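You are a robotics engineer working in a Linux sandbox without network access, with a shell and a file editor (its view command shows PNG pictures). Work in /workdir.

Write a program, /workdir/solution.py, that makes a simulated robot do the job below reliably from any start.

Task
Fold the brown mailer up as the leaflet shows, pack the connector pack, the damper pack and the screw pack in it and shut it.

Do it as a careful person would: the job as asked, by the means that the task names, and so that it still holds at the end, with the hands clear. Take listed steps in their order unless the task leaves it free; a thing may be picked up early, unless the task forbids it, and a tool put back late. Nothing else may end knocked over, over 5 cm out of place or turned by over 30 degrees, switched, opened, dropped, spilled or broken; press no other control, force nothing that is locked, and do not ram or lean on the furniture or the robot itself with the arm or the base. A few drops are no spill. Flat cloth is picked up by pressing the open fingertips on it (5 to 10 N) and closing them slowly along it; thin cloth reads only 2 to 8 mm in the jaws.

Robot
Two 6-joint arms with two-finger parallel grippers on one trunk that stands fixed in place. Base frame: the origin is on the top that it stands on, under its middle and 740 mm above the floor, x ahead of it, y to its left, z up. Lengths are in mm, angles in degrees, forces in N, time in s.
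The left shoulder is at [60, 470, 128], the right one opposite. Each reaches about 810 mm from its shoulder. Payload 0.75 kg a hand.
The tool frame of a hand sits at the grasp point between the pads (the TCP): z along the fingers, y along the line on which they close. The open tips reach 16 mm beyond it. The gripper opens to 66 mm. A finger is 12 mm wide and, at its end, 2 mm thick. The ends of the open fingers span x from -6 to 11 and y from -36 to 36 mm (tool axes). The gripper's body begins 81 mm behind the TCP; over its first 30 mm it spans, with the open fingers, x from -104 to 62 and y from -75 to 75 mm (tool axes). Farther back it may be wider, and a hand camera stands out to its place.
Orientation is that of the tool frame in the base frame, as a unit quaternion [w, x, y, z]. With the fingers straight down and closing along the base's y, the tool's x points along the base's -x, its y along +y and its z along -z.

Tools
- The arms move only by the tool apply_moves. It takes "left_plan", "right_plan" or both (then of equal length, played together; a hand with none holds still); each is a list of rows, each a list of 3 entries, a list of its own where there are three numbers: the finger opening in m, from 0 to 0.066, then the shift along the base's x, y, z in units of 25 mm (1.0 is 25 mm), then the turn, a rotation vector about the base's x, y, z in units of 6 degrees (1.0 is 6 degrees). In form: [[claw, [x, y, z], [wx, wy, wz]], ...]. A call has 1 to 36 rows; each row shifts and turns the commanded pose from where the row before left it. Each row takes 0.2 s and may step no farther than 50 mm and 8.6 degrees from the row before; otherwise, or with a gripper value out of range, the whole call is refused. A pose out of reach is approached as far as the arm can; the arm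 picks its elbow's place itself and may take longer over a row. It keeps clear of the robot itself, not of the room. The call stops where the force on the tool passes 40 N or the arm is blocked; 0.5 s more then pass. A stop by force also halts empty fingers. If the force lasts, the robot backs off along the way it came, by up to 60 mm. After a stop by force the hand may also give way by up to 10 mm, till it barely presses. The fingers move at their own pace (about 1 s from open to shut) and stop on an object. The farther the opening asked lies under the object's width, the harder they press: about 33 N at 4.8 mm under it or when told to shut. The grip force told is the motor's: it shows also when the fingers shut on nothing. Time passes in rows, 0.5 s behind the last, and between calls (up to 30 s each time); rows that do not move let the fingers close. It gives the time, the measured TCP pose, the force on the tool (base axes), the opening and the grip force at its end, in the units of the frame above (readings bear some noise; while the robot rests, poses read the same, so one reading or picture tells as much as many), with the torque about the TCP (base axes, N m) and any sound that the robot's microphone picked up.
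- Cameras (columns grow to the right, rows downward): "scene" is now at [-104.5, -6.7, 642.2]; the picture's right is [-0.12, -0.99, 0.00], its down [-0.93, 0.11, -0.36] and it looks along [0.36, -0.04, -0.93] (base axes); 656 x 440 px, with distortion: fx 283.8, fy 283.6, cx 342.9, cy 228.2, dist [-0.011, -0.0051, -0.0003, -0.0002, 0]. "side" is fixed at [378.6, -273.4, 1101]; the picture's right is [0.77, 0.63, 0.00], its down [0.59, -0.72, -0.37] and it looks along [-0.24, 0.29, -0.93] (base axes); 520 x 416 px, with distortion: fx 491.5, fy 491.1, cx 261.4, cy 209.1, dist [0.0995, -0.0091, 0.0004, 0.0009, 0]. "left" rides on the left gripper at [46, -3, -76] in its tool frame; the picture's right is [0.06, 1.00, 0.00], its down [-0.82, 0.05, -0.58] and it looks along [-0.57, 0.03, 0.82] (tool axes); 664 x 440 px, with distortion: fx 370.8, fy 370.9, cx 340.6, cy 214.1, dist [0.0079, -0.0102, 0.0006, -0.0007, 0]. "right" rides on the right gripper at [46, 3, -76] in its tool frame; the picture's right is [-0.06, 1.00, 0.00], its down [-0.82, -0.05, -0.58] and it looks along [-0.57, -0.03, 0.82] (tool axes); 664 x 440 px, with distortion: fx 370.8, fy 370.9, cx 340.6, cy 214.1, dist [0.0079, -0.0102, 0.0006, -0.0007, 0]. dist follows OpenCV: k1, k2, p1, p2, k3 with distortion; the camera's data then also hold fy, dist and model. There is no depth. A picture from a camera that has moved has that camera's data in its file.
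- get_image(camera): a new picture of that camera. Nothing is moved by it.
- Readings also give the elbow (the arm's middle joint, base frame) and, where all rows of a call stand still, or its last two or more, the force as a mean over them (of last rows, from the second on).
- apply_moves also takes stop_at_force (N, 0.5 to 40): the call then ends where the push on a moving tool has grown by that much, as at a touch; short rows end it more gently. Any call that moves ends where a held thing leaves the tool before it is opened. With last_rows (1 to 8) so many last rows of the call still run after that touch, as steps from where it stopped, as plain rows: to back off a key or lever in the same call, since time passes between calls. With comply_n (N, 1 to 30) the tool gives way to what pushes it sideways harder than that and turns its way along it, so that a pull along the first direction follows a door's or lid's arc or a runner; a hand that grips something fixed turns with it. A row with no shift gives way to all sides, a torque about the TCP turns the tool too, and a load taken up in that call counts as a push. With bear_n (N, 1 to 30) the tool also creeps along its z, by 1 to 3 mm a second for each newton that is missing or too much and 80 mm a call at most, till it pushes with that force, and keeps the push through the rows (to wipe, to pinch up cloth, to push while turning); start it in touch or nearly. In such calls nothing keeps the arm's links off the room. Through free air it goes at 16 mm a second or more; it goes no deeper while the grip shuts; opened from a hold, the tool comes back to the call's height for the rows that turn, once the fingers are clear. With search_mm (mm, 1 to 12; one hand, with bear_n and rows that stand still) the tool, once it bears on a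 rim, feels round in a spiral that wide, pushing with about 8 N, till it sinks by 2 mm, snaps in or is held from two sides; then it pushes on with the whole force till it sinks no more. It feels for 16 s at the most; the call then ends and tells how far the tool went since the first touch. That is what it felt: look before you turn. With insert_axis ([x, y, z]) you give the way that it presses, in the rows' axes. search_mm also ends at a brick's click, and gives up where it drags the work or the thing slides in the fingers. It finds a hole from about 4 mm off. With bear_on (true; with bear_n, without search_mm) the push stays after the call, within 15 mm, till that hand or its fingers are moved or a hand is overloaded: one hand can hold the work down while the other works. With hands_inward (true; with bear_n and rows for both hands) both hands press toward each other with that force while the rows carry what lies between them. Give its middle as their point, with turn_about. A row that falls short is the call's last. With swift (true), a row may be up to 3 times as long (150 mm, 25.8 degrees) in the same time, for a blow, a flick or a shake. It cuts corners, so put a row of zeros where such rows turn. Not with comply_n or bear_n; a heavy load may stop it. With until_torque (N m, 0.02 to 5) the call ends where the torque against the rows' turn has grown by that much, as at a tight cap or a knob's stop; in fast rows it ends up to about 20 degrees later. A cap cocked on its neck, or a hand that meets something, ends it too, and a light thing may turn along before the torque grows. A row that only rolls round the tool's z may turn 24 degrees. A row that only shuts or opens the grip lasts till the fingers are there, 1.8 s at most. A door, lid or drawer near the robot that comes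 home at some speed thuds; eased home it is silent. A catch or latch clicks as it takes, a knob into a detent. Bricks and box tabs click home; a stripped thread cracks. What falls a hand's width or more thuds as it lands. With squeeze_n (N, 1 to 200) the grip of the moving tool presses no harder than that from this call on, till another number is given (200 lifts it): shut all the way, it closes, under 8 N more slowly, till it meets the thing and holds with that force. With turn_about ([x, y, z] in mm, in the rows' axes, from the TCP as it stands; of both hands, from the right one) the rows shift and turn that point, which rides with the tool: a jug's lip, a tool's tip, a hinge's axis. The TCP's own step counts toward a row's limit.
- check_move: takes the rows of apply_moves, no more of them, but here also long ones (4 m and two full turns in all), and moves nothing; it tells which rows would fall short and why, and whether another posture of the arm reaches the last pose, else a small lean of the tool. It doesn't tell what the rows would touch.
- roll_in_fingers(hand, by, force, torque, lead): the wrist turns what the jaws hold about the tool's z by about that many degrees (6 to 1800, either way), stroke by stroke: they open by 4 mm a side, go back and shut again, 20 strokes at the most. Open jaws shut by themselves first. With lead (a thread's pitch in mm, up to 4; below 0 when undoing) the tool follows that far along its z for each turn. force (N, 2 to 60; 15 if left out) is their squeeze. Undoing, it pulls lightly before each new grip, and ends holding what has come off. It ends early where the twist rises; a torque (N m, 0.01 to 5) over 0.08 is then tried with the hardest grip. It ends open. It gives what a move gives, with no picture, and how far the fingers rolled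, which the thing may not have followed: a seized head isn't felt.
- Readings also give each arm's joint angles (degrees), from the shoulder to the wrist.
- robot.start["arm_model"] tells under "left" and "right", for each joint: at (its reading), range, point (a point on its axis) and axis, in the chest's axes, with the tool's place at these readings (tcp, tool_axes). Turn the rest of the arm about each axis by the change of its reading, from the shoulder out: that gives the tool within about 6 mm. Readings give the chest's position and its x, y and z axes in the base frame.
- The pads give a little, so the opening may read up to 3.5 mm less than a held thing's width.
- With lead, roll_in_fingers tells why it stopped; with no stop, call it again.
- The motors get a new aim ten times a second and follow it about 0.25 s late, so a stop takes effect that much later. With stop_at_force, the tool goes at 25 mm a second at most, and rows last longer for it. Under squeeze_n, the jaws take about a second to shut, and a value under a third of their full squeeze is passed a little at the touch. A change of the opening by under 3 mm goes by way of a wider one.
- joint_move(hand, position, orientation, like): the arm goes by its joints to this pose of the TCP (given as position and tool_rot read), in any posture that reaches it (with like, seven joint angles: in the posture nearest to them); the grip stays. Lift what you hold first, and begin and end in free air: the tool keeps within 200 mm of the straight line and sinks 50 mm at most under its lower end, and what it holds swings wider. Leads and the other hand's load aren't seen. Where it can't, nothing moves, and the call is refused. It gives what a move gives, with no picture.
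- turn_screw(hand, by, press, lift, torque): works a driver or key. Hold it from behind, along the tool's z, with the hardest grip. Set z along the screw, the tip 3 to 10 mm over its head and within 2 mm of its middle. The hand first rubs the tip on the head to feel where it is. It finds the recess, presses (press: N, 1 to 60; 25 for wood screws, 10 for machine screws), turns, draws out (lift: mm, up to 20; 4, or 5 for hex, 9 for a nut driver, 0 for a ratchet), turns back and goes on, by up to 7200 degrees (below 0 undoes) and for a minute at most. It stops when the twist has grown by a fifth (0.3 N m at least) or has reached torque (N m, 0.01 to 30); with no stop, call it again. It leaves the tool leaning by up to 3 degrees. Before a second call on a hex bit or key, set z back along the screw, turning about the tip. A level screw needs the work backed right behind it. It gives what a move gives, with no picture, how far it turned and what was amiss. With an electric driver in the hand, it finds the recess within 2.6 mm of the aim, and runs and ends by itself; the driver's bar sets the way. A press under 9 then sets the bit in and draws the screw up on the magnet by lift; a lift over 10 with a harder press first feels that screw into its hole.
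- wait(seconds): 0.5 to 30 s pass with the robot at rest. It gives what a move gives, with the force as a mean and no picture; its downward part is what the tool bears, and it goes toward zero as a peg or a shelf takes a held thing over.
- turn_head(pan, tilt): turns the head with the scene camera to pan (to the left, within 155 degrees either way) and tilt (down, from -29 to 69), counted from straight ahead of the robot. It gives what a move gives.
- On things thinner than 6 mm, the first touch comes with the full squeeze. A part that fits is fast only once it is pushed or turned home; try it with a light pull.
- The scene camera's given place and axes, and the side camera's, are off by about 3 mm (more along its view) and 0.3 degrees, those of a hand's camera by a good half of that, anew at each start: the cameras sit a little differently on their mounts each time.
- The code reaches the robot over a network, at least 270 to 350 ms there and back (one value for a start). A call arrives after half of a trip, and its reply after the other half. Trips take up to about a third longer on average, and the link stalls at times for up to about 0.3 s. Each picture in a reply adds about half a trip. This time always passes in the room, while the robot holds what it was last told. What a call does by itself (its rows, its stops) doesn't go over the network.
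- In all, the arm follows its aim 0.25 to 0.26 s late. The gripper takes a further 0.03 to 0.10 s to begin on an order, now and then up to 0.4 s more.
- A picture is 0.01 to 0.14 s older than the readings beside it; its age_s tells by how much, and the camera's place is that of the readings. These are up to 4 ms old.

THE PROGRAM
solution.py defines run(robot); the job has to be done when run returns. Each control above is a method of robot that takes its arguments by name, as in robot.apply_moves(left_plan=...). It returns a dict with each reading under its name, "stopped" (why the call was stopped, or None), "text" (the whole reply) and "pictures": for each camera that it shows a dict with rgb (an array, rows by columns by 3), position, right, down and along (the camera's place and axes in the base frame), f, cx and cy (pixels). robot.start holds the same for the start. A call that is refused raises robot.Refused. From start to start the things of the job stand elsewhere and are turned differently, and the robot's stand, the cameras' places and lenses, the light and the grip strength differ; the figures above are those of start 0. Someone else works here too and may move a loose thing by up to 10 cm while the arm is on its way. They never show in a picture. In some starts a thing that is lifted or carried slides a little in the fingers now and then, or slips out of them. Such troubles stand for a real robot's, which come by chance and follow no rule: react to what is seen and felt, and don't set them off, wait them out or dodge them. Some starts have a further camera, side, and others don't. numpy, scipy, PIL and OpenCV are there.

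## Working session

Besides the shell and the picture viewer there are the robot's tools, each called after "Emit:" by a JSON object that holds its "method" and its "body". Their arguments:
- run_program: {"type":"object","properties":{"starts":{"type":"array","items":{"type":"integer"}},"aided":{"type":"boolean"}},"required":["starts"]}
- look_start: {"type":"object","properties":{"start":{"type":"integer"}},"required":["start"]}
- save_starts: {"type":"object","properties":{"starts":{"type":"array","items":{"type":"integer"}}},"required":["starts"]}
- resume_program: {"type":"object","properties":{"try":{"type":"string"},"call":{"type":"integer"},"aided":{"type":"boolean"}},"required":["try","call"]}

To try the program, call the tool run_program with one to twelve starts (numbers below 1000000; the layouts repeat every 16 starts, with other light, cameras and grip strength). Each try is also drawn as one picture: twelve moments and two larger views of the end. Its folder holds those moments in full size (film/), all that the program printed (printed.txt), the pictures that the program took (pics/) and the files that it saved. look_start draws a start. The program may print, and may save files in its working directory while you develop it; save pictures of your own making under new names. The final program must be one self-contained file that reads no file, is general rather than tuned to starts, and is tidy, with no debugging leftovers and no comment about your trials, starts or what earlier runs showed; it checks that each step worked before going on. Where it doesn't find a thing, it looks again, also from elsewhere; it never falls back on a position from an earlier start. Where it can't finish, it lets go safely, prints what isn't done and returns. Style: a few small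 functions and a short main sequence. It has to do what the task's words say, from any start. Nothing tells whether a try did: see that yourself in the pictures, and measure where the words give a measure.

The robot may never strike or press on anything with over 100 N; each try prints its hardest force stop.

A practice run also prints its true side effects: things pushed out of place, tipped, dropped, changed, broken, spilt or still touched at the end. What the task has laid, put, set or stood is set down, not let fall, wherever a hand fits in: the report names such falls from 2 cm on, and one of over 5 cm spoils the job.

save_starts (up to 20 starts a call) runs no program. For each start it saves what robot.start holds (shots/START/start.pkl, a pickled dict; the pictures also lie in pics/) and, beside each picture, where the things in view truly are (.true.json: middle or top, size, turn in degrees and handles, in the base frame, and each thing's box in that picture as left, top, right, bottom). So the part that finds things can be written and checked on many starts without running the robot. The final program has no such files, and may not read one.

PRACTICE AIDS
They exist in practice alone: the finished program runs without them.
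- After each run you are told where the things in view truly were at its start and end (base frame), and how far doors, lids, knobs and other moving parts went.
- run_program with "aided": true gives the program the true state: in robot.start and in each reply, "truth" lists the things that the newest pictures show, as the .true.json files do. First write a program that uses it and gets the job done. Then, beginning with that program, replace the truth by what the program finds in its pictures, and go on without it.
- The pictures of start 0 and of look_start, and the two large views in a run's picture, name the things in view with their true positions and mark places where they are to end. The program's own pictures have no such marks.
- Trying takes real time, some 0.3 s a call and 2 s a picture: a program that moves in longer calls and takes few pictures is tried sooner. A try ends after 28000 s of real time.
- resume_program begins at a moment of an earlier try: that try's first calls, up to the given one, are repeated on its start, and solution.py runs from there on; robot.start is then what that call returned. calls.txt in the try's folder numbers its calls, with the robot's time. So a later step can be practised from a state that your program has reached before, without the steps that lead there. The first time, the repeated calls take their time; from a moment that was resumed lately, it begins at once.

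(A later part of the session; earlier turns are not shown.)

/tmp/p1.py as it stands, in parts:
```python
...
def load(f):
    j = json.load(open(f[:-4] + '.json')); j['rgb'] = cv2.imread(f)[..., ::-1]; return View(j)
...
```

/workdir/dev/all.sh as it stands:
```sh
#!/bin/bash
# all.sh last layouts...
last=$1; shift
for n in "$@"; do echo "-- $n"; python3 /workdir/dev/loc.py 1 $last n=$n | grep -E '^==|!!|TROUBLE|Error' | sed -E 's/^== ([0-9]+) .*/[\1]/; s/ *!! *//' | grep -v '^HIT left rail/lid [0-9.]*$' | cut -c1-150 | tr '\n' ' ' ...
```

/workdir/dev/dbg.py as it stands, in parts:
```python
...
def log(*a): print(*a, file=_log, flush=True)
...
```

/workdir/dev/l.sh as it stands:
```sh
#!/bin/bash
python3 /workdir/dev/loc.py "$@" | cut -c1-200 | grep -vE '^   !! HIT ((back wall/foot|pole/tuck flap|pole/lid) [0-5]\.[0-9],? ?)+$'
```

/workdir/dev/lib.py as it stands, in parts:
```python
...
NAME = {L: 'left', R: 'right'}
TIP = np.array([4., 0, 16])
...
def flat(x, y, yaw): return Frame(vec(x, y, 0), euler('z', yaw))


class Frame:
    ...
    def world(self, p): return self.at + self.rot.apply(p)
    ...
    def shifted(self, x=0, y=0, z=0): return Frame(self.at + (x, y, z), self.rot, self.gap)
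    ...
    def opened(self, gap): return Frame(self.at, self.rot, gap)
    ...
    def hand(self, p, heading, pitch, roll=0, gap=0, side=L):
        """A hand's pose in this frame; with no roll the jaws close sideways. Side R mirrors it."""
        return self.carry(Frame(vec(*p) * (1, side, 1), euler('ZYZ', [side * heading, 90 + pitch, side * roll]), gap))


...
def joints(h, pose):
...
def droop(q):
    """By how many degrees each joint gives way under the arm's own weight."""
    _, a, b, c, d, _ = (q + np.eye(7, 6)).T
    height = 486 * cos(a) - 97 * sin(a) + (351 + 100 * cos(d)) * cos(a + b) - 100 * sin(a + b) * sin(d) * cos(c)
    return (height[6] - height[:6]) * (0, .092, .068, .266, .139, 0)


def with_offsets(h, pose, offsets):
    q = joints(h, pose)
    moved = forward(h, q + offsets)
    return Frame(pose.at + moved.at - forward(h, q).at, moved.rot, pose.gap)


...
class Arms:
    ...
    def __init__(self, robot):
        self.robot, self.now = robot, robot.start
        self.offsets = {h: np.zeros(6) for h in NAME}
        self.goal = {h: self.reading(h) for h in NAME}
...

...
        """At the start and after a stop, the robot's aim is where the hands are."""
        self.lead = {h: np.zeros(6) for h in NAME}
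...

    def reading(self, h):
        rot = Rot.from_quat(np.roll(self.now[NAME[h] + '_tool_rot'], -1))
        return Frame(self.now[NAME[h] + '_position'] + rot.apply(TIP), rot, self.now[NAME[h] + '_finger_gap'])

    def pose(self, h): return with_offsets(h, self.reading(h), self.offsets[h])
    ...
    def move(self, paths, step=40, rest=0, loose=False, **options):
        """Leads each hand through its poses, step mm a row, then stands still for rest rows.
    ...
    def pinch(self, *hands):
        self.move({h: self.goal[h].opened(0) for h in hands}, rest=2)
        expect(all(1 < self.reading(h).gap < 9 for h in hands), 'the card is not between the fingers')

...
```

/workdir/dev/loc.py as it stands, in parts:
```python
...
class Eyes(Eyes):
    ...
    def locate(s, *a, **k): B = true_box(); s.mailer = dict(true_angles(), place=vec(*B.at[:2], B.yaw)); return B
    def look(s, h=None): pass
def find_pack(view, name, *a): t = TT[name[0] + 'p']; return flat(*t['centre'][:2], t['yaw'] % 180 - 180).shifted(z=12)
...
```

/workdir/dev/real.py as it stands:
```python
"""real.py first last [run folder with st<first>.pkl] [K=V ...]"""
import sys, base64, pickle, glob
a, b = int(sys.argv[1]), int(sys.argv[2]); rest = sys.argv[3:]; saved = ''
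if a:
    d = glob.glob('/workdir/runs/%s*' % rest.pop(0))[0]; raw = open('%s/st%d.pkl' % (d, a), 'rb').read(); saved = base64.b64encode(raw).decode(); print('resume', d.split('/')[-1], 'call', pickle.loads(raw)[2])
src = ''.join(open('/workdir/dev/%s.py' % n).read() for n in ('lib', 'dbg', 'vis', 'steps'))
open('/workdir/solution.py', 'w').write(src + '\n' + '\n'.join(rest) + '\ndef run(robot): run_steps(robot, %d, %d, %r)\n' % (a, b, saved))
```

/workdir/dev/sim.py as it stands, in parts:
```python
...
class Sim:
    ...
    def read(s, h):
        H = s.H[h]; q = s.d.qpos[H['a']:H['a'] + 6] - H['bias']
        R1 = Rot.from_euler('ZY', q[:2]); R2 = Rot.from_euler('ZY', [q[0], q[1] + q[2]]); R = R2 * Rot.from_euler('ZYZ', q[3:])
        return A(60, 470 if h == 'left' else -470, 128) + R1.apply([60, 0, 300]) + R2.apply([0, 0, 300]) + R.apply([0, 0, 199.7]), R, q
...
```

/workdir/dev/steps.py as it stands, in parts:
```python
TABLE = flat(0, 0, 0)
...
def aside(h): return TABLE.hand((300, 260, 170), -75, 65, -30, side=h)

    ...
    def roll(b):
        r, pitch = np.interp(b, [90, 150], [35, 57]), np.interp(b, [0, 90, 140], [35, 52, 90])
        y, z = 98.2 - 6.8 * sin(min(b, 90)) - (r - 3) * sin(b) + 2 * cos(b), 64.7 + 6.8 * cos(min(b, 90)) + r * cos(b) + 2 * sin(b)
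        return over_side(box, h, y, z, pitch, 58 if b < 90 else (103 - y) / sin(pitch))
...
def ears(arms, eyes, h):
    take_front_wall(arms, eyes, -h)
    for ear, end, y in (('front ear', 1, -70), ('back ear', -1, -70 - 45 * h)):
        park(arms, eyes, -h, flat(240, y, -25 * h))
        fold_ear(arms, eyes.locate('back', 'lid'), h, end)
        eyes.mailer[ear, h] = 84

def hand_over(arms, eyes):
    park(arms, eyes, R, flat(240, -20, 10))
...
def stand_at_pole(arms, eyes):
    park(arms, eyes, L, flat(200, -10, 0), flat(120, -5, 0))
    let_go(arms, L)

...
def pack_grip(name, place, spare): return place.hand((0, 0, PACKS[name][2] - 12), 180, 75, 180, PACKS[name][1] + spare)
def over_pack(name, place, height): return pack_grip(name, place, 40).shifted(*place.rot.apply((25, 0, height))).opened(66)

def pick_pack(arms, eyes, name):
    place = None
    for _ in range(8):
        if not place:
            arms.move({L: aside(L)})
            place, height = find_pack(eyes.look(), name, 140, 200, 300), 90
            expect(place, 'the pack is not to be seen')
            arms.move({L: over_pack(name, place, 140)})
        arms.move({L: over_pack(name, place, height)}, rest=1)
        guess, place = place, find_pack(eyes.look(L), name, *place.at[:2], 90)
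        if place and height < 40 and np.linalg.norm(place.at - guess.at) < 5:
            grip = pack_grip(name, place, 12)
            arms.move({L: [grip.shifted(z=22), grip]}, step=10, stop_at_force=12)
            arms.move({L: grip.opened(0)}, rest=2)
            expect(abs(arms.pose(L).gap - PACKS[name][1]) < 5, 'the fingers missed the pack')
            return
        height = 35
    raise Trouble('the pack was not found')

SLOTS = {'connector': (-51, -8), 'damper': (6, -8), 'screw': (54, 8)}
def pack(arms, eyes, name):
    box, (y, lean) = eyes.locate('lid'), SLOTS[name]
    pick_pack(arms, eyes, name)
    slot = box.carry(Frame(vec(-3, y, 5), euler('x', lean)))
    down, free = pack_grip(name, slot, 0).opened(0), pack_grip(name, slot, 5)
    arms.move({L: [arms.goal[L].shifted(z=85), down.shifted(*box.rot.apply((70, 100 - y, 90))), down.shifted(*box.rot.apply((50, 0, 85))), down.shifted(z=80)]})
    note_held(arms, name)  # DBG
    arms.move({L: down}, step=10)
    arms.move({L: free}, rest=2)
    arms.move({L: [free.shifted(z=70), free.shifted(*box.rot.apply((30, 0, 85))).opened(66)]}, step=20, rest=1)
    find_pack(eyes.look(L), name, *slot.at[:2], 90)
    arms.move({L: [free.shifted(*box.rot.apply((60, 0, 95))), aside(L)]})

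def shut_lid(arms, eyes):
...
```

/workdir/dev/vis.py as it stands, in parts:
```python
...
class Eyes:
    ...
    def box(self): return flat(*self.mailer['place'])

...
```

```bash
cd /workdir/dev && python3 - <<'E'
import re
s=open('lib.py').read()
s=s.replace("""        self.lead = {h: np.zeros(6) for h in NAME}
        self.goal = {h: self.reading(h) for h in NAME}
        self.sent = {h: with_offsets(h, pose, -droop(joints(h, pose))) for h, pose in self.goal.items()}
""","""        self.goal = {h: self.reading(h) for h in NAME}
        self.restart()

    def restart(self):
        \"\"\"At the start and after a stop, the robot's aim is where the hands are.\"\"\"
        self.lead = {h: np.zeros(6) for h in NAME}
        self.goal = {h: self.pose(h).opened(self.goal[h].gap) for h in NAME}
        self.sent = {h: with_offsets(h, self.reading(h), -droop(joints(h, self.reading(h)))) for h in NAME}
""")
s=s.replace("""                for h in paths:
                    self.sent[h], self.goal[h] = self.reading(h), self.pose(h).opened(self.goal[h].gap)
""","""                self.restart()
""")
s=s.replace("1 < self.reading(h).gap < 5","1 < self.reading(h).gap < 9")
open('lib.py','w').write(s)
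E
cat > e8.py <<'E'
def test(arms, eyes):
    def tour(label):
        log(label)
        for _ in range(1):
            arms.move({h: [aside(h).shifted(-60, 0, -40), aside(h)] for h in NAME}, rest=1)
            log('  ', *[arms.pose(h).at - arms.goal[h].at for h in NAME])
    tour('start')
    for k in range(2):
        spot = TABLE.hand((250, 420, 20), -20, 80, 0, side=R)
        arms.move({R: spot})
        try: arms.move({R: spot.shifted(z=-90)}, step=8)
        except Stopped: log([arms.pose(L).at - aside(L).at])
        arms.move({R: spot.shifted(z=60)})
        tour('after stop')
    for h in NAME:
        s = arms.sent[h]; t = arms.now['clock']
        arms.now = arms.robot.joint_move(hand=NAME[h], position=s.world(-TIP).tolist(), orientation=np.roll(s.rot.as_quat(), 1).tolist(), like=arms.now[NAME[h] + '_joint angles'])
        log(arms.now['clock'] - t, arms.now['text'][-200:], arms.pose(h).at - arms.goal[h].at)
    tour('after joint move')
STEPS = [test]
E
python3 real.py 0 0 "$(cat e8.py)" "SNAP=None"
```

```text
(no output)
```

Emit:
{"method": "run_program", "body": {"starts": [6], "aided": true}}

```text
start 6: the program ran to its end; ended at 23 s after 12 calls; force stops 2, the hardest at 50 N; side effects: none; picture: runs/036_start6/film.png
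truly, at the start (base frame, mm): brown mailer middle [165.0, -93.0, 2.0], turned 75.0 degrees; connector pack middle [130.0, 284.0, 28.0], turned 84.0 degrees; brown mailer inside top [161.0, -92.0, 3.0], turned 75.0 degrees; damper pack middle [209.0, 277.0, 23.0], turned 89.0 degrees; screw pack middle [52.0, 291.0, 22.0], turned 79.0 degrees; parts board middle [127.0, 284.0, 6.0], turned 85.0 degrees; brown mailer left front ear middle [219.0, -234.0, 2.0], turned to -0.0 degrees (shut 90.0, open 0.0); brown mailer left inner wall middle [112.0, -285.0, 2.0], turned to 0.0 degrees (shut 90.0, open 0.0); brown mailer left wall top middle [121.0, -252.0, 2.0], turned to 0.0 degrees (shut 90.0, open 0.0); brown mailer left outer wall middle [130.0, -219.0, 2.0], turned to -0.0 degrees (shut 90.0, open 0.0); brown mailer right inner wall middle [218.0, 99.0, 2.0], turned to 0.0 degrees (shut 90.0, open 0.0); brown mailer front wall middle [252.0, -117.0, 2.0], turned to 0.0 degrees (shut 90.0, open 0.0); brown mailer right wall top middle [209.0, 66.0, 2.0], turned to 0.0 degrees (shut 90.0, open 0.0)
truly, at the end (base frame, mm): brown mailer middle [165.0, -93.0, 2.0], turned 75.0 degrees; connector pack middle [130.0, 284.0, 28.0], turned 84.0 degrees; brown mailer inside top [161.0, -92.0, 3.0], turned 75.0 degrees; damper pack middle [209.0, 277.0, 23.0], turned 89.0 degrees; screw pack middle [52.0, 291.0, 22.0], turned 79.0 degrees; brown mailer left front ear middle [219.0, -234.0, 2.0], turned to -0.0 degrees (shut 90.0, open 0.0); brown mailer front wall middle [252.0, -117.0, 2.0], turned to 0.0 degrees (shut 90.0, open 0.0); parts board middle [127.0, 284.0, 6.0], turned 85.0 degrees; brown mailer left outer wall middle [130.0, -219.0, 2.0], turned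 to -0.0 degrees (shut 90.0, open 0.0); brown mailer left wall top middle [121.0, -252.0, 2.0], turned to 0.0 degrees (shut 90.0, open 0.0); brown mailer right inner wall middle [218.0, 99.0, 2.0], turned to 0.0 degrees (shut 90.0, open 0.0); brown mailer left inner wall middle [112.0, -285.0, 2.0], turned to 0.0 degrees (shut 90.0, open 0.0); brown mailer right wall top middle [209.0, 66.0, 2.0], turned to 0.0 degrees (shut 90.0, open 0.0); brown mailer right outer wall middle [200.0, 32.0, 2.0], turned to -0.0 degrees (shut 90.0, open 0.0); brown mailer right front ear middle [283.0, 0.0, 2.0], turned to -0.0 degrees (shut 90.0, open 0.0); brown mailer left back ear middle [47.0, -186.0, 2.0], turned to 0.0 degrees (shut 90.0, open 0.0)
truly, parts that move: brown mailer left front ear turns from 90 (shut) to 0 (open) degrees: -0 at the start, -0 to -0 on the way, -0 at the end; brown mailer left inner wall turns from 90 (shut) to 0 (open) degrees: 0 at the start, 0 to 0 on the way, 0 at the end; brown mailer left wall top turns from 90 (shut) to 0 (open) degrees: 0 at the start, 0 to 0 on the way, 0 at the end; brown mailer left outer wall turns from 90 (shut) to 0 (open) degrees: -0 at the start, -0 to -0 on the way, -0 at the end; brown mailer right inner wall turns from 90 (shut) to 0 (open) degrees: 0 at the start, 0 to 0 on the way, 0 at the end; brown mailer front wall turns from 90 (shut) to 0 (open) degrees: 0 at the start, 0 to 0 on the way, 0 at the end; brown mailer right wall top turns from 90 (shut) to 0 (open) degrees: 0 at the start, 0 to 0 on the way, 0 at the end; brown mailer right outer wall turns from 90 (shut) to 0 (open) degrees: -0 at the start, -0 to -0 on the way, -0 at the end
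```

```bash
cd /workdir && cat $(ls -dt runs/* | head -1)/log.txt | cut -c1-330
```

```text
== 0 test call 0 box=165,-93,2/-15/0
start
3 l(38 377 169) e(-1 1 -1) r0 F(-2 1 0) g0 r(174 -127 168) e(0 -1 -2) r0 F(-2 -1 -1) g0 | 
   [-0.6  0.9 -1.1] [-0.  -0.8 -2. ]
5 r(166 -294 18) e(-1 0 -2) r0 F(-1 -1 1) g0 | 
   !! joints {-1: array([ 13.8,   1.2, 160.2,   7.2,   8.8, -13.3])}
   !! stops so far: 1, the hardest at 50 N | stopped in row 5 (right hand): the force on the tool passed its limit at 50 N (the readings are from after the stop); the commanded pose is now the measured one
7 r(165 -294 1) e(-1 0 71) r1 F(1 1 1) g1 | 
[array([-0.2,  0.8, -0.6])]
   !! stops so far: 1, the hardest at 50 N
8 r(167 -294 81) e(0 -1 1) r0 F(0 0 -2) g0 | 
after stop
   !! stops so far: 1, the hardest at 50 N
11 l(38 376 168) e(-1 0 -2) r0 F(-2 1 -1) g0 r(172 -128 172) e(-1 -1 2) r0 F(-1 -2 -1) g0 | 
   [-0.7  0.2 -2.1] [-1.7 -0.9  1.8]
   !! stops so far: 1, the hardest at 50 N
13 r(165 -295 22) e(-1 -1 2) r1 F(-1 1 1) g0 | 
   !! joints {-1: array([ 13.8,   1.2, 160.2,   7.2,   8.8, -13.3])}
   !! stops so far: 2, the hardest at 50 N | stopped in row 5 (right hand): the force on the tool passed its limit at 47 N (the readings are from after the stop); the commanded pose is now the measured one
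15 r(165 -296 1) e(-2 -2 71) r1 F(-1 0 6) g0 | 
[array([-0.1, -0.1, -1.2])]
   !! stops so far: 2, the hardest at 50 N
16 r(165 -294 81) e(-1 0 1) r0 F(0 0 -1) g0 | 
after stop
   !! stops so far: 2, the hardest at 50 N
19 l(38 376 169) e(-1 0 -1) r0 F(-3 0 -2) g0 r(172 -127 171) e(-1 -1 1) r0 F(-2 -1 -1) g0 | 
   [-0.6  0.5 -1.2] [-1.3 -0.4  1.2]
1.0 
right_elbow: [23.9, -490.1, 431.0]
chest position: [-0.0, -0.1, 128.0]
chest axes: [[1.0, 0.0, 0.0], [0.0, 1.0, 0.0], [0.0, 0.0, 1.0]]
head pan, tilt: [0.6, 63.3]
stops so far: 2, the hardest at 50 N [-0.6  0.3 -0.3]
1.1000000000000014 
right_elbow: [25.1, -490.0, 430.7]
chest position: [-0.0, -0.1, 128.0]
chest axes: [[1.0, 0.0, 0.0], [0.0, 1.0, 0.0], [0.0, 0.0, 1.0]]
head pan, tilt: [0.6, 63.3]
stops so far: 2, the hardest at 50 N [-0.5 -0.3  0.1]
after joint move
   !! stops so far: 2, the hardest at 50 N
23 l(38 376 169) e(-1 0 -1) r0 F(-2 0 -2) g0 r(173 -126 170) e(-1 0 0) r0 F(-1 -1 -1) g0 | 
   [-1.1  0.1 -1.1] [-0.7  0.3 -0.5]
== end call 12 box=165,-93,2/-15/0
```

```bash
cd /workdir/dev && python3 - <<'E'
s=open('steps.py').read()
s=s.replace("place.rot.apply((25, 0, height))","place.rot.apply((-12 - height / 4, 0, height))")
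s=s.replace("""    arms.move({L: [free.shifted(z=70), free.shifted(*box.rot.apply((30, 0, 85))).opened(66)]}, step=20, rest=1)
    find_pack(eyes.look(L), name, *slot.at[:2], 90)
    arms.move({L: [free.shifted(*box.rot.apply((60, 0, 95))), aside(L)]})
""","""    above = box.hand((10, y / 2, 95), 180, 55, 180, 66)
    arms.move({L: [free.shifted(z=60), above]}, step=20, rest=1)
    find_pack(eyes.look(L), name, *slot.at[:2], 90)
    arms.move({L: [above.shifted(60, 0, 20), aside(L)]})
""")
s=s.replace("""        eyes.mailer[ear, h] = 84
""","""        eyes.mailer[ear, h] = 84
    eyes.mailer['back'] -= 10 * (h == L)
""")
open('steps.py','w').write(s)
E
./l.sh 1 16 n=0 | awk '/== 14/,0' | cut -c1-150; cat clear.py; python3 clear.py
```

```text
== 14 packconnector Lbe=90 Lfe=90 Liw=90 Low=89 Lwt=90 Rbe=90 Rfe=90 Riw=90 Row=90 Rwt=90 bw=83 fw=83 lid=-19 tf=51 box=122,-4,1/0/0
270 l(178 264 172) e(0 0 2) r0 F(-1 -2 -2) g0 | 
   !! joints {1: array([-76.4, -31.1, 127.6,   0.2,  98. ,  -0.4])}
273 l(-29 339 172) e(0 0 0) r0 F(3 -3 1) g66 | 
   !! joints {1: array([-76.3, -27.9, 131. ,   0.2,  92. ,  -0.4])}
274 l(-26 328 122) e(0 0 0) r0 F(1 2 2) g66 | 
275 l(-23 315 67) e(0 0 0) r0 F(0 1 3) g66 | 
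279 l(-17 294 32) e(1 0 0) r0 F(0 0 3) g64 | 
281 l(-18 295 31) e(0 1 -1) r0 F(1 -1 8) g51 | 
286 l(-3 -48 104) e(0 0 -1) r0 F(2 -7 0) g51 | 
  held [-1.9  0.2  2.7] 8
288 l(-3 -47 25) e(0 1 0) r0 F(2 0 8) g51 | 
291 l(-3 -48 24) e(0 0 0) r0 F(1 1 6) g57 | box=122,-4,2/0/0
293 l(10 -26 95) e(0 0 0) r0 F(-3 6 -1) g66 | box=122,-4,1/0/0
296 l(178 264 170) e(0 0 0) r0 F(3 -3 1) g0 | 
== 15 packdamper Lbe=90 Lfe=90 Liw=90 Low=90 Lwt=90 Rbe=90 Rfe=90 Riw=90 Row=90 Rwt=90 bw=83 fw=83 lid=-19 tf=51 box=122,-4,1/0/0
297 l(178 264 170) e(0 0 0) r0 F(2 -2 0) g0 | 
300 l(48 358 162) e(0 0 0) r0 F(3 -3 1) g66 | 
301 l(51 347 112) e(0 0 0) r0 F(1 2 2) g66 | 
303 l(54 333 57) e(0 0 0) r0 F(1 2 3) g66 | 
306 l(59 313 22) e(0 0 0) r0 F(0 1 3) g40 | 
308 l(59 314 21) e(0 1 -1) r0 F(0 -1 7) g27 | 
312 l(-3 8 94) e(0 1 -1) r0 F(3 -5 1) g27 | 
  held [-0.1 -0.2 -1.8] 8
315 l(-3 8 14) e(0 1 -1) r0 F(1 0 1) g27 | 
317 l(-3 8 12) e(0 0 -2) r0 F(1 0 1) g33 | 
319 l(10 3 95) e(0 0 0) r0 F(-3 5 -1) g66 | 
323 l(178 264 170) e(0 0 0) r0 F(3 -3 1) g0 | 
== 16 packscrew Lbe=90 Lfe=90 Liw=90 Low=90 Lwt=90 Rbe=90 Rfe=90 Riw=90 Row=90 Rwt=90 bw=83 fw=83 lid=-19 tf=51 box=122,-4,1/0/0
324 l(178 264 170) e(0 0 0) r0 F(2 -2 1) g0 | 
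   !! joints {1: array([-84.3, -28.9, 128.4,  -6.3,  91.7, -11.4])}
326 l(-106 320 160) e(0 0 0) r0 F(2 4 -2) g66 | 
328 l(-103 309 110) e(0 0 0) r0 F(-1 1 2) g66 | 
329 l(-100 295 55) e(0 0 0) r0 F(-1 1 2) g66 | 
   !! HIT left lump/right lid wing 0.2
332 l(-95 275 20) e(0 0 0) r0 F(0 1 3) g52 | 
335 l(-95 276 19) e(0 1 -1) r0 F(1 -1 8) g39 | 
339 l(-3 53 92) e(0 0 0) r0 F(2 -5 0) g39 | 
  held [ 0.3  0.3 -3.6] 8
341 l(-3 53 13) e(0 0 0) r0 F(2 0 7) g39 | 
343 l(-3 52 13) e(0 0 0) r0 F(2 -2 7) g44 | box=122,-3,1/0/0
346 l(10 25 95) e(0 0 0) r0 F(-3 5 0) g66 | box=122,-2,1/1/0
349 l(182 259 170) e(0 0 0) r0 F(3 -3 2) g0 | 
== end Lbe=90 Lfe=90 Liw=90 Low=89 Lwt=90 Rbe=90 Rfe=90 Riw=90 Row=90 Rwt=90 bw=83 fw=83 lid=-19 tf=51 box=122,-2,1/1/0
"""least distance of the left hand and forearm from the packs and the board of any layout, per step"""
import sys, os, json, glob; os.chdir('/workdir/dev'); sys.path.insert(0, '.')
exec(''.join(open(n + '.py').read() for n in ('lib', 'dbg')))
from sim import HAND, FINGER
P = np.vstack([np.stack(np.meshgrid(*np.linspace(v.min(0), v.max(0), 5).T), -1).reshape(-1, 3) for v in HAND.values()] + [FINGER, FINGER * (1, -1, 1)]) - TIP
things = []
for i in range(16):
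    T = {}
    for f in glob.glob('/workdir/shots/%d/pics/*true.json' % i):
        j = json.load(open(f)); T.update({t['name']: t for t in (j if isinstance(j, list) else j.get('things', j))})
    things += [(i, n, flat(*t['centre'][:2], t['yaw']).shifted(z=t['centre'][2]), vec(*t['size']) / 2) for n, t in T.items() if 'pack' in n or 'board' in n]
best = {}
for e in pickle.load(open('/tmp/hist.pkl', 'rb')):
    if e[0] == 'step': step = e[1]
    if e[0] == 'row' and e[1] == L:
        W = forward(L, e[2]).world(P)
        best[step] = min([best.get(step, (999,))] + [(round(np.linalg.norm(np.maximum(abs(F.local(W + (45 * (i == 15 and step in (3, 5)), 0, 0))) - s, 0), axis=1).min()), i, n) for i, n, F, s in things])
print(best)
{1: (134, 15, 'damper pack'), 3: (35, 15, 'parts board'), 4: (22, 10, 'damper pack'), 5: (89, 15, 'parts board'), 6: (47, 10, 'parts board'), 7: (122, 10, 'damper pack'), 9: (87, 10, 'parts board'), 10: (101, 10, 'damper pack'), 12: (81, 10, 'parts board'), 13: (89, 10, 'parts board'), 14: (0, 0, 'connector pack'), 15: (0, 0, 'damper pack'), 16: (0, 0, 'screw pack')}
```

```bash
cd /workdir/dev && python3 - <<'E'
s=open('steps.py').read()
s=s.replace("place.rot.apply((-12 - height / 4, 0, height))","place.rot.apply((-25, 0, height))").replace("over_pack(name, place, 140)","over_pack(name, place, 120)")
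s=s.replace("flat(200, -10, 0), flat(120, -5, 0)","flat(200, -20, 0), flat(120, -22, 0)")
s=s.replace("""    box, (y, lean) = eyes.locate('lid'), SLOTS[name]
    pick_pack(arms, eyes, name)
""","""    pick_pack(arms, eyes, name)
    box, (y, lean) = eyes.locate('lid'), SLOTS[name]
""")
open('steps.py','w').write(s)
E
cat > tail.sh <<'E'
#!/bin/bash
# tail.sh first last layouts...: steps from a cached state with the packs of other layouts
a=$1; b=$2; shift 2; cp /tmp/st$a.pkl /tmp/keep.pkl
for n in "$@"; do cp /tmp/keep.pkl /tmp/st$a.pkl; echo -n "-- $n "; PACKS_OF=$n python3 /workdir/dev/loc.py $a $b | grep -E '^==|!!|TROUBLE|Error' | sed -E 's/^== ([0-9]+) .*/[\1]/; s/^== end.*box/box/; s/ *!! *//' | grep -v '^HIT left rail/lid [0-9.]*$' | cut -c1-100 | tr '\n' ' '; echo; done
E
chmod +x tail.sh; grep -n "pack" sim.py | cut -c1-220; python3 -c "
import pickle; print(pickle.load(open('layouts.pkl','rb'))[0])"
```

```text
28:PACKS = {'screw pack': ((60, 40, 20), (.85, .7, .1)), 'connector pack': ((70, 52, 32), (.1, .4, .15)), 'damper pack': ((90, 28, 22), (.1, .2, .5))}
{'box': (172.0, -87.0, -24.0), 'board': (104.0, 290.0, 104.0), 'edge': 340}
```

```bash
cd /workdir/dev && rm tail.sh; python3 -c "
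import pickle
for k,v in pickle.load(open('layouts.pkl','rb')).items() if isinstance(pickle.load(open('layouts.pkl','rb')),dict) else enumerate(pickle.load(open('layouts.pkl','rb'))): print(k,v['box'],v['board'],v['edge'],end=' | ')"; time ./all.sh 18 10 15 0
```

```text
0 (172.0, -87.0, -24.0) (104.0, 290.0, 104.0) 340 | 1 (180.0, -43.0, -24.0) (138.0, 334.0, 87.0) 340 | 2 (168.0, -78.0, 28.0) (113.0, 255.0, 107.0) 340 | 3 (179.0, -29.0, -12.0) (123.0, 268.0, 100.0) 340 | 4 (181.0, -98.0, 20.0) (133.0, 288.0, 96.0) 340 | 5 (152.0, -108.0, -20.0) (132.0, 282.0, 86.0) 340 | 6 (165.0, -93.0, -15.0) (127.0, 284.0, 85.0) 340 | 7 (183.0, -49.0, 7.0) (127.0, 287.0, 87.0) 340 | 8 (175.0, -41.0, 23.0) (120.0, 303.0, 84.0) 340 | 9 (175.0, -96.0, -26.0) (138.0, 306.0, 82.0) 340 | 10 (165.0, -93.0, -35.0) (155.0, 262.0, 87.0) 340 | 11 (179.0, -80.0, 20.0) (97.0, 315.0, 90.0) 340 | 12 (174.0, -61.0, -23.0) (117.0, 282.0, 122.0) 340 | 13 (181.0, -66.0, 19.0) (145.0, 280.0, 109.0) 340 | 14 (169.0, -53.0, 19.0) (124.0, 289.0, 119.0) 340 | 15 (198.0, -43.0, 28.0) (204.0, 285.0, 99.0) 384 | -- 10
[1] [2] [3] HIT right rail/lid 3.5 HIT right rail/lid 3.3 HIT right rail/lid 1.7 HIT right rail/lid 1.6, left lump/tuck flap 0.2 HIT left lump/tuck flap 0.2 [4] [5] [6] [7] sound: a click [8] [9] HIT right cam/left lid wing 0.5 HIT right cam/left lid wing 0.5 [10] [11] sound: a click [12] [13] [14] joints {1: array([-63.2,  54.3,  26.7, -33.8, 111.4, -72.1])} [15] [16] [17] joints {1: array([-85.6, -28.4, 138.6,  28. ,  25.3,  -8.5])} [18] == end Lbe=90 Lfe=90 Liw=90 Llw=88 Low=90 Lwt=90 Rbe=90 Rfe=90 Riw=90 Rlw=88 Row=90 Rwt=90 bw=92 fw=83 lid=91 tf=86 box=120,-18,1/2/0 
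-- 15
[1] [2] joints {-1: array([ 14.7,  67.1,  38.2,  49.9, 118.4, -63.4])} [3] HIT right rail/lid 1.9 HIT right rail/lid 2.1 HIT right rail/lid 2.1 HIT right rail/lid 1.6, left lump/tuck flap 0.2 HIT left lump/tuck flap 0.2 [4] joints {-1: array([ 52.1,  -8.2, 144.2, -29.6,  13.1,  84. ])} [5] [6] [7] sound: a click [8] [9] HIT right cam/left lid wing 0.6 HIT right cam/left lid wing 0.4 [10] [11] sound: a click [12] [13] [14] joints {1: array([-63.3,  54. ,  27.2, -33.8, 111.1, -72. ])} [15] [16] [17] joints {1: array([-80.7, -28. , 137.5,  11.6,  24.7,   6.5])} [18] == end Lbe=90 Lfe=90 Liw=90 Llw=88 Low=90 Lwt=90 Rbe=90 Rfe=90 Riw=90 Rlw=88 Row=90 Rwt=90 bw=92 fw=83 lid=91 tf=86 box=121,-18,1/2/0 
-- 0
[1] [2] [3] HIT right rail/lid 2.3 HIT right rail/lid 3.1 HIT right rail/lid 2.7 HIT right rail/lid 1.6, left lump/tuck flap 0.2 HIT left lump/tuck flap 0.1 [4] [5] [6] [7] sound: a click [8] [9] HIT right cam/left lid wing 0.4 HIT right cam/left lid wing 0.5 [10] [11] sound: a click [12] [13] [14] joints {1: array([-63.2,  54.3,  26.7, -33.8, 111.4, -72.1])} [15] [16] [17] joints {1: array([-84.9, -28.3, 138.4,  25.6,  25.1,  -6.3])} [18] == end Lbe=90 Lfe=90 Liw=90 Llw=88 Low=90 Lwt=90 Rbe=90 Rfe=90 Riw=90 Rlw=88 Row=90 Rwt=90 bw=92 fw=83 lid=91 tf=86 box=120,-18,1/2/0 
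real	3m23.244s
user	3m23.041s
sys	0m0.397s
```

```bash
cd /workdir/dev && sed -i 's/flat(200, -20, 0), flat(120, -22, 0)/flat(200, -16, 0), flat(120, -16, 0)/' steps.py && python3 real.py 0 18 "SNAP=None"
cat > sum.sh <<'E'
#!/bin/bash
# sum.sh run: the state at the end and all that was amiss
for d in /workdir/runs/$1_*; do echo "-- ${d##*/}"; grep -E '^==|!!|TROUBLE|Error|RETRY' $d/log.txt | sed -E 's/^== ([0-9]+) .*/[\1]/; s/ *!! *//; s/; the commanded pose.*//; s/ \| stops so far[^|]*//; s/^stops so far[^|]*\|? ?//' | cut -c1-${2:-170} | tr '\n' ' '; echo; done
E
chmod +x sum.sh
```

```text
(no output)
```

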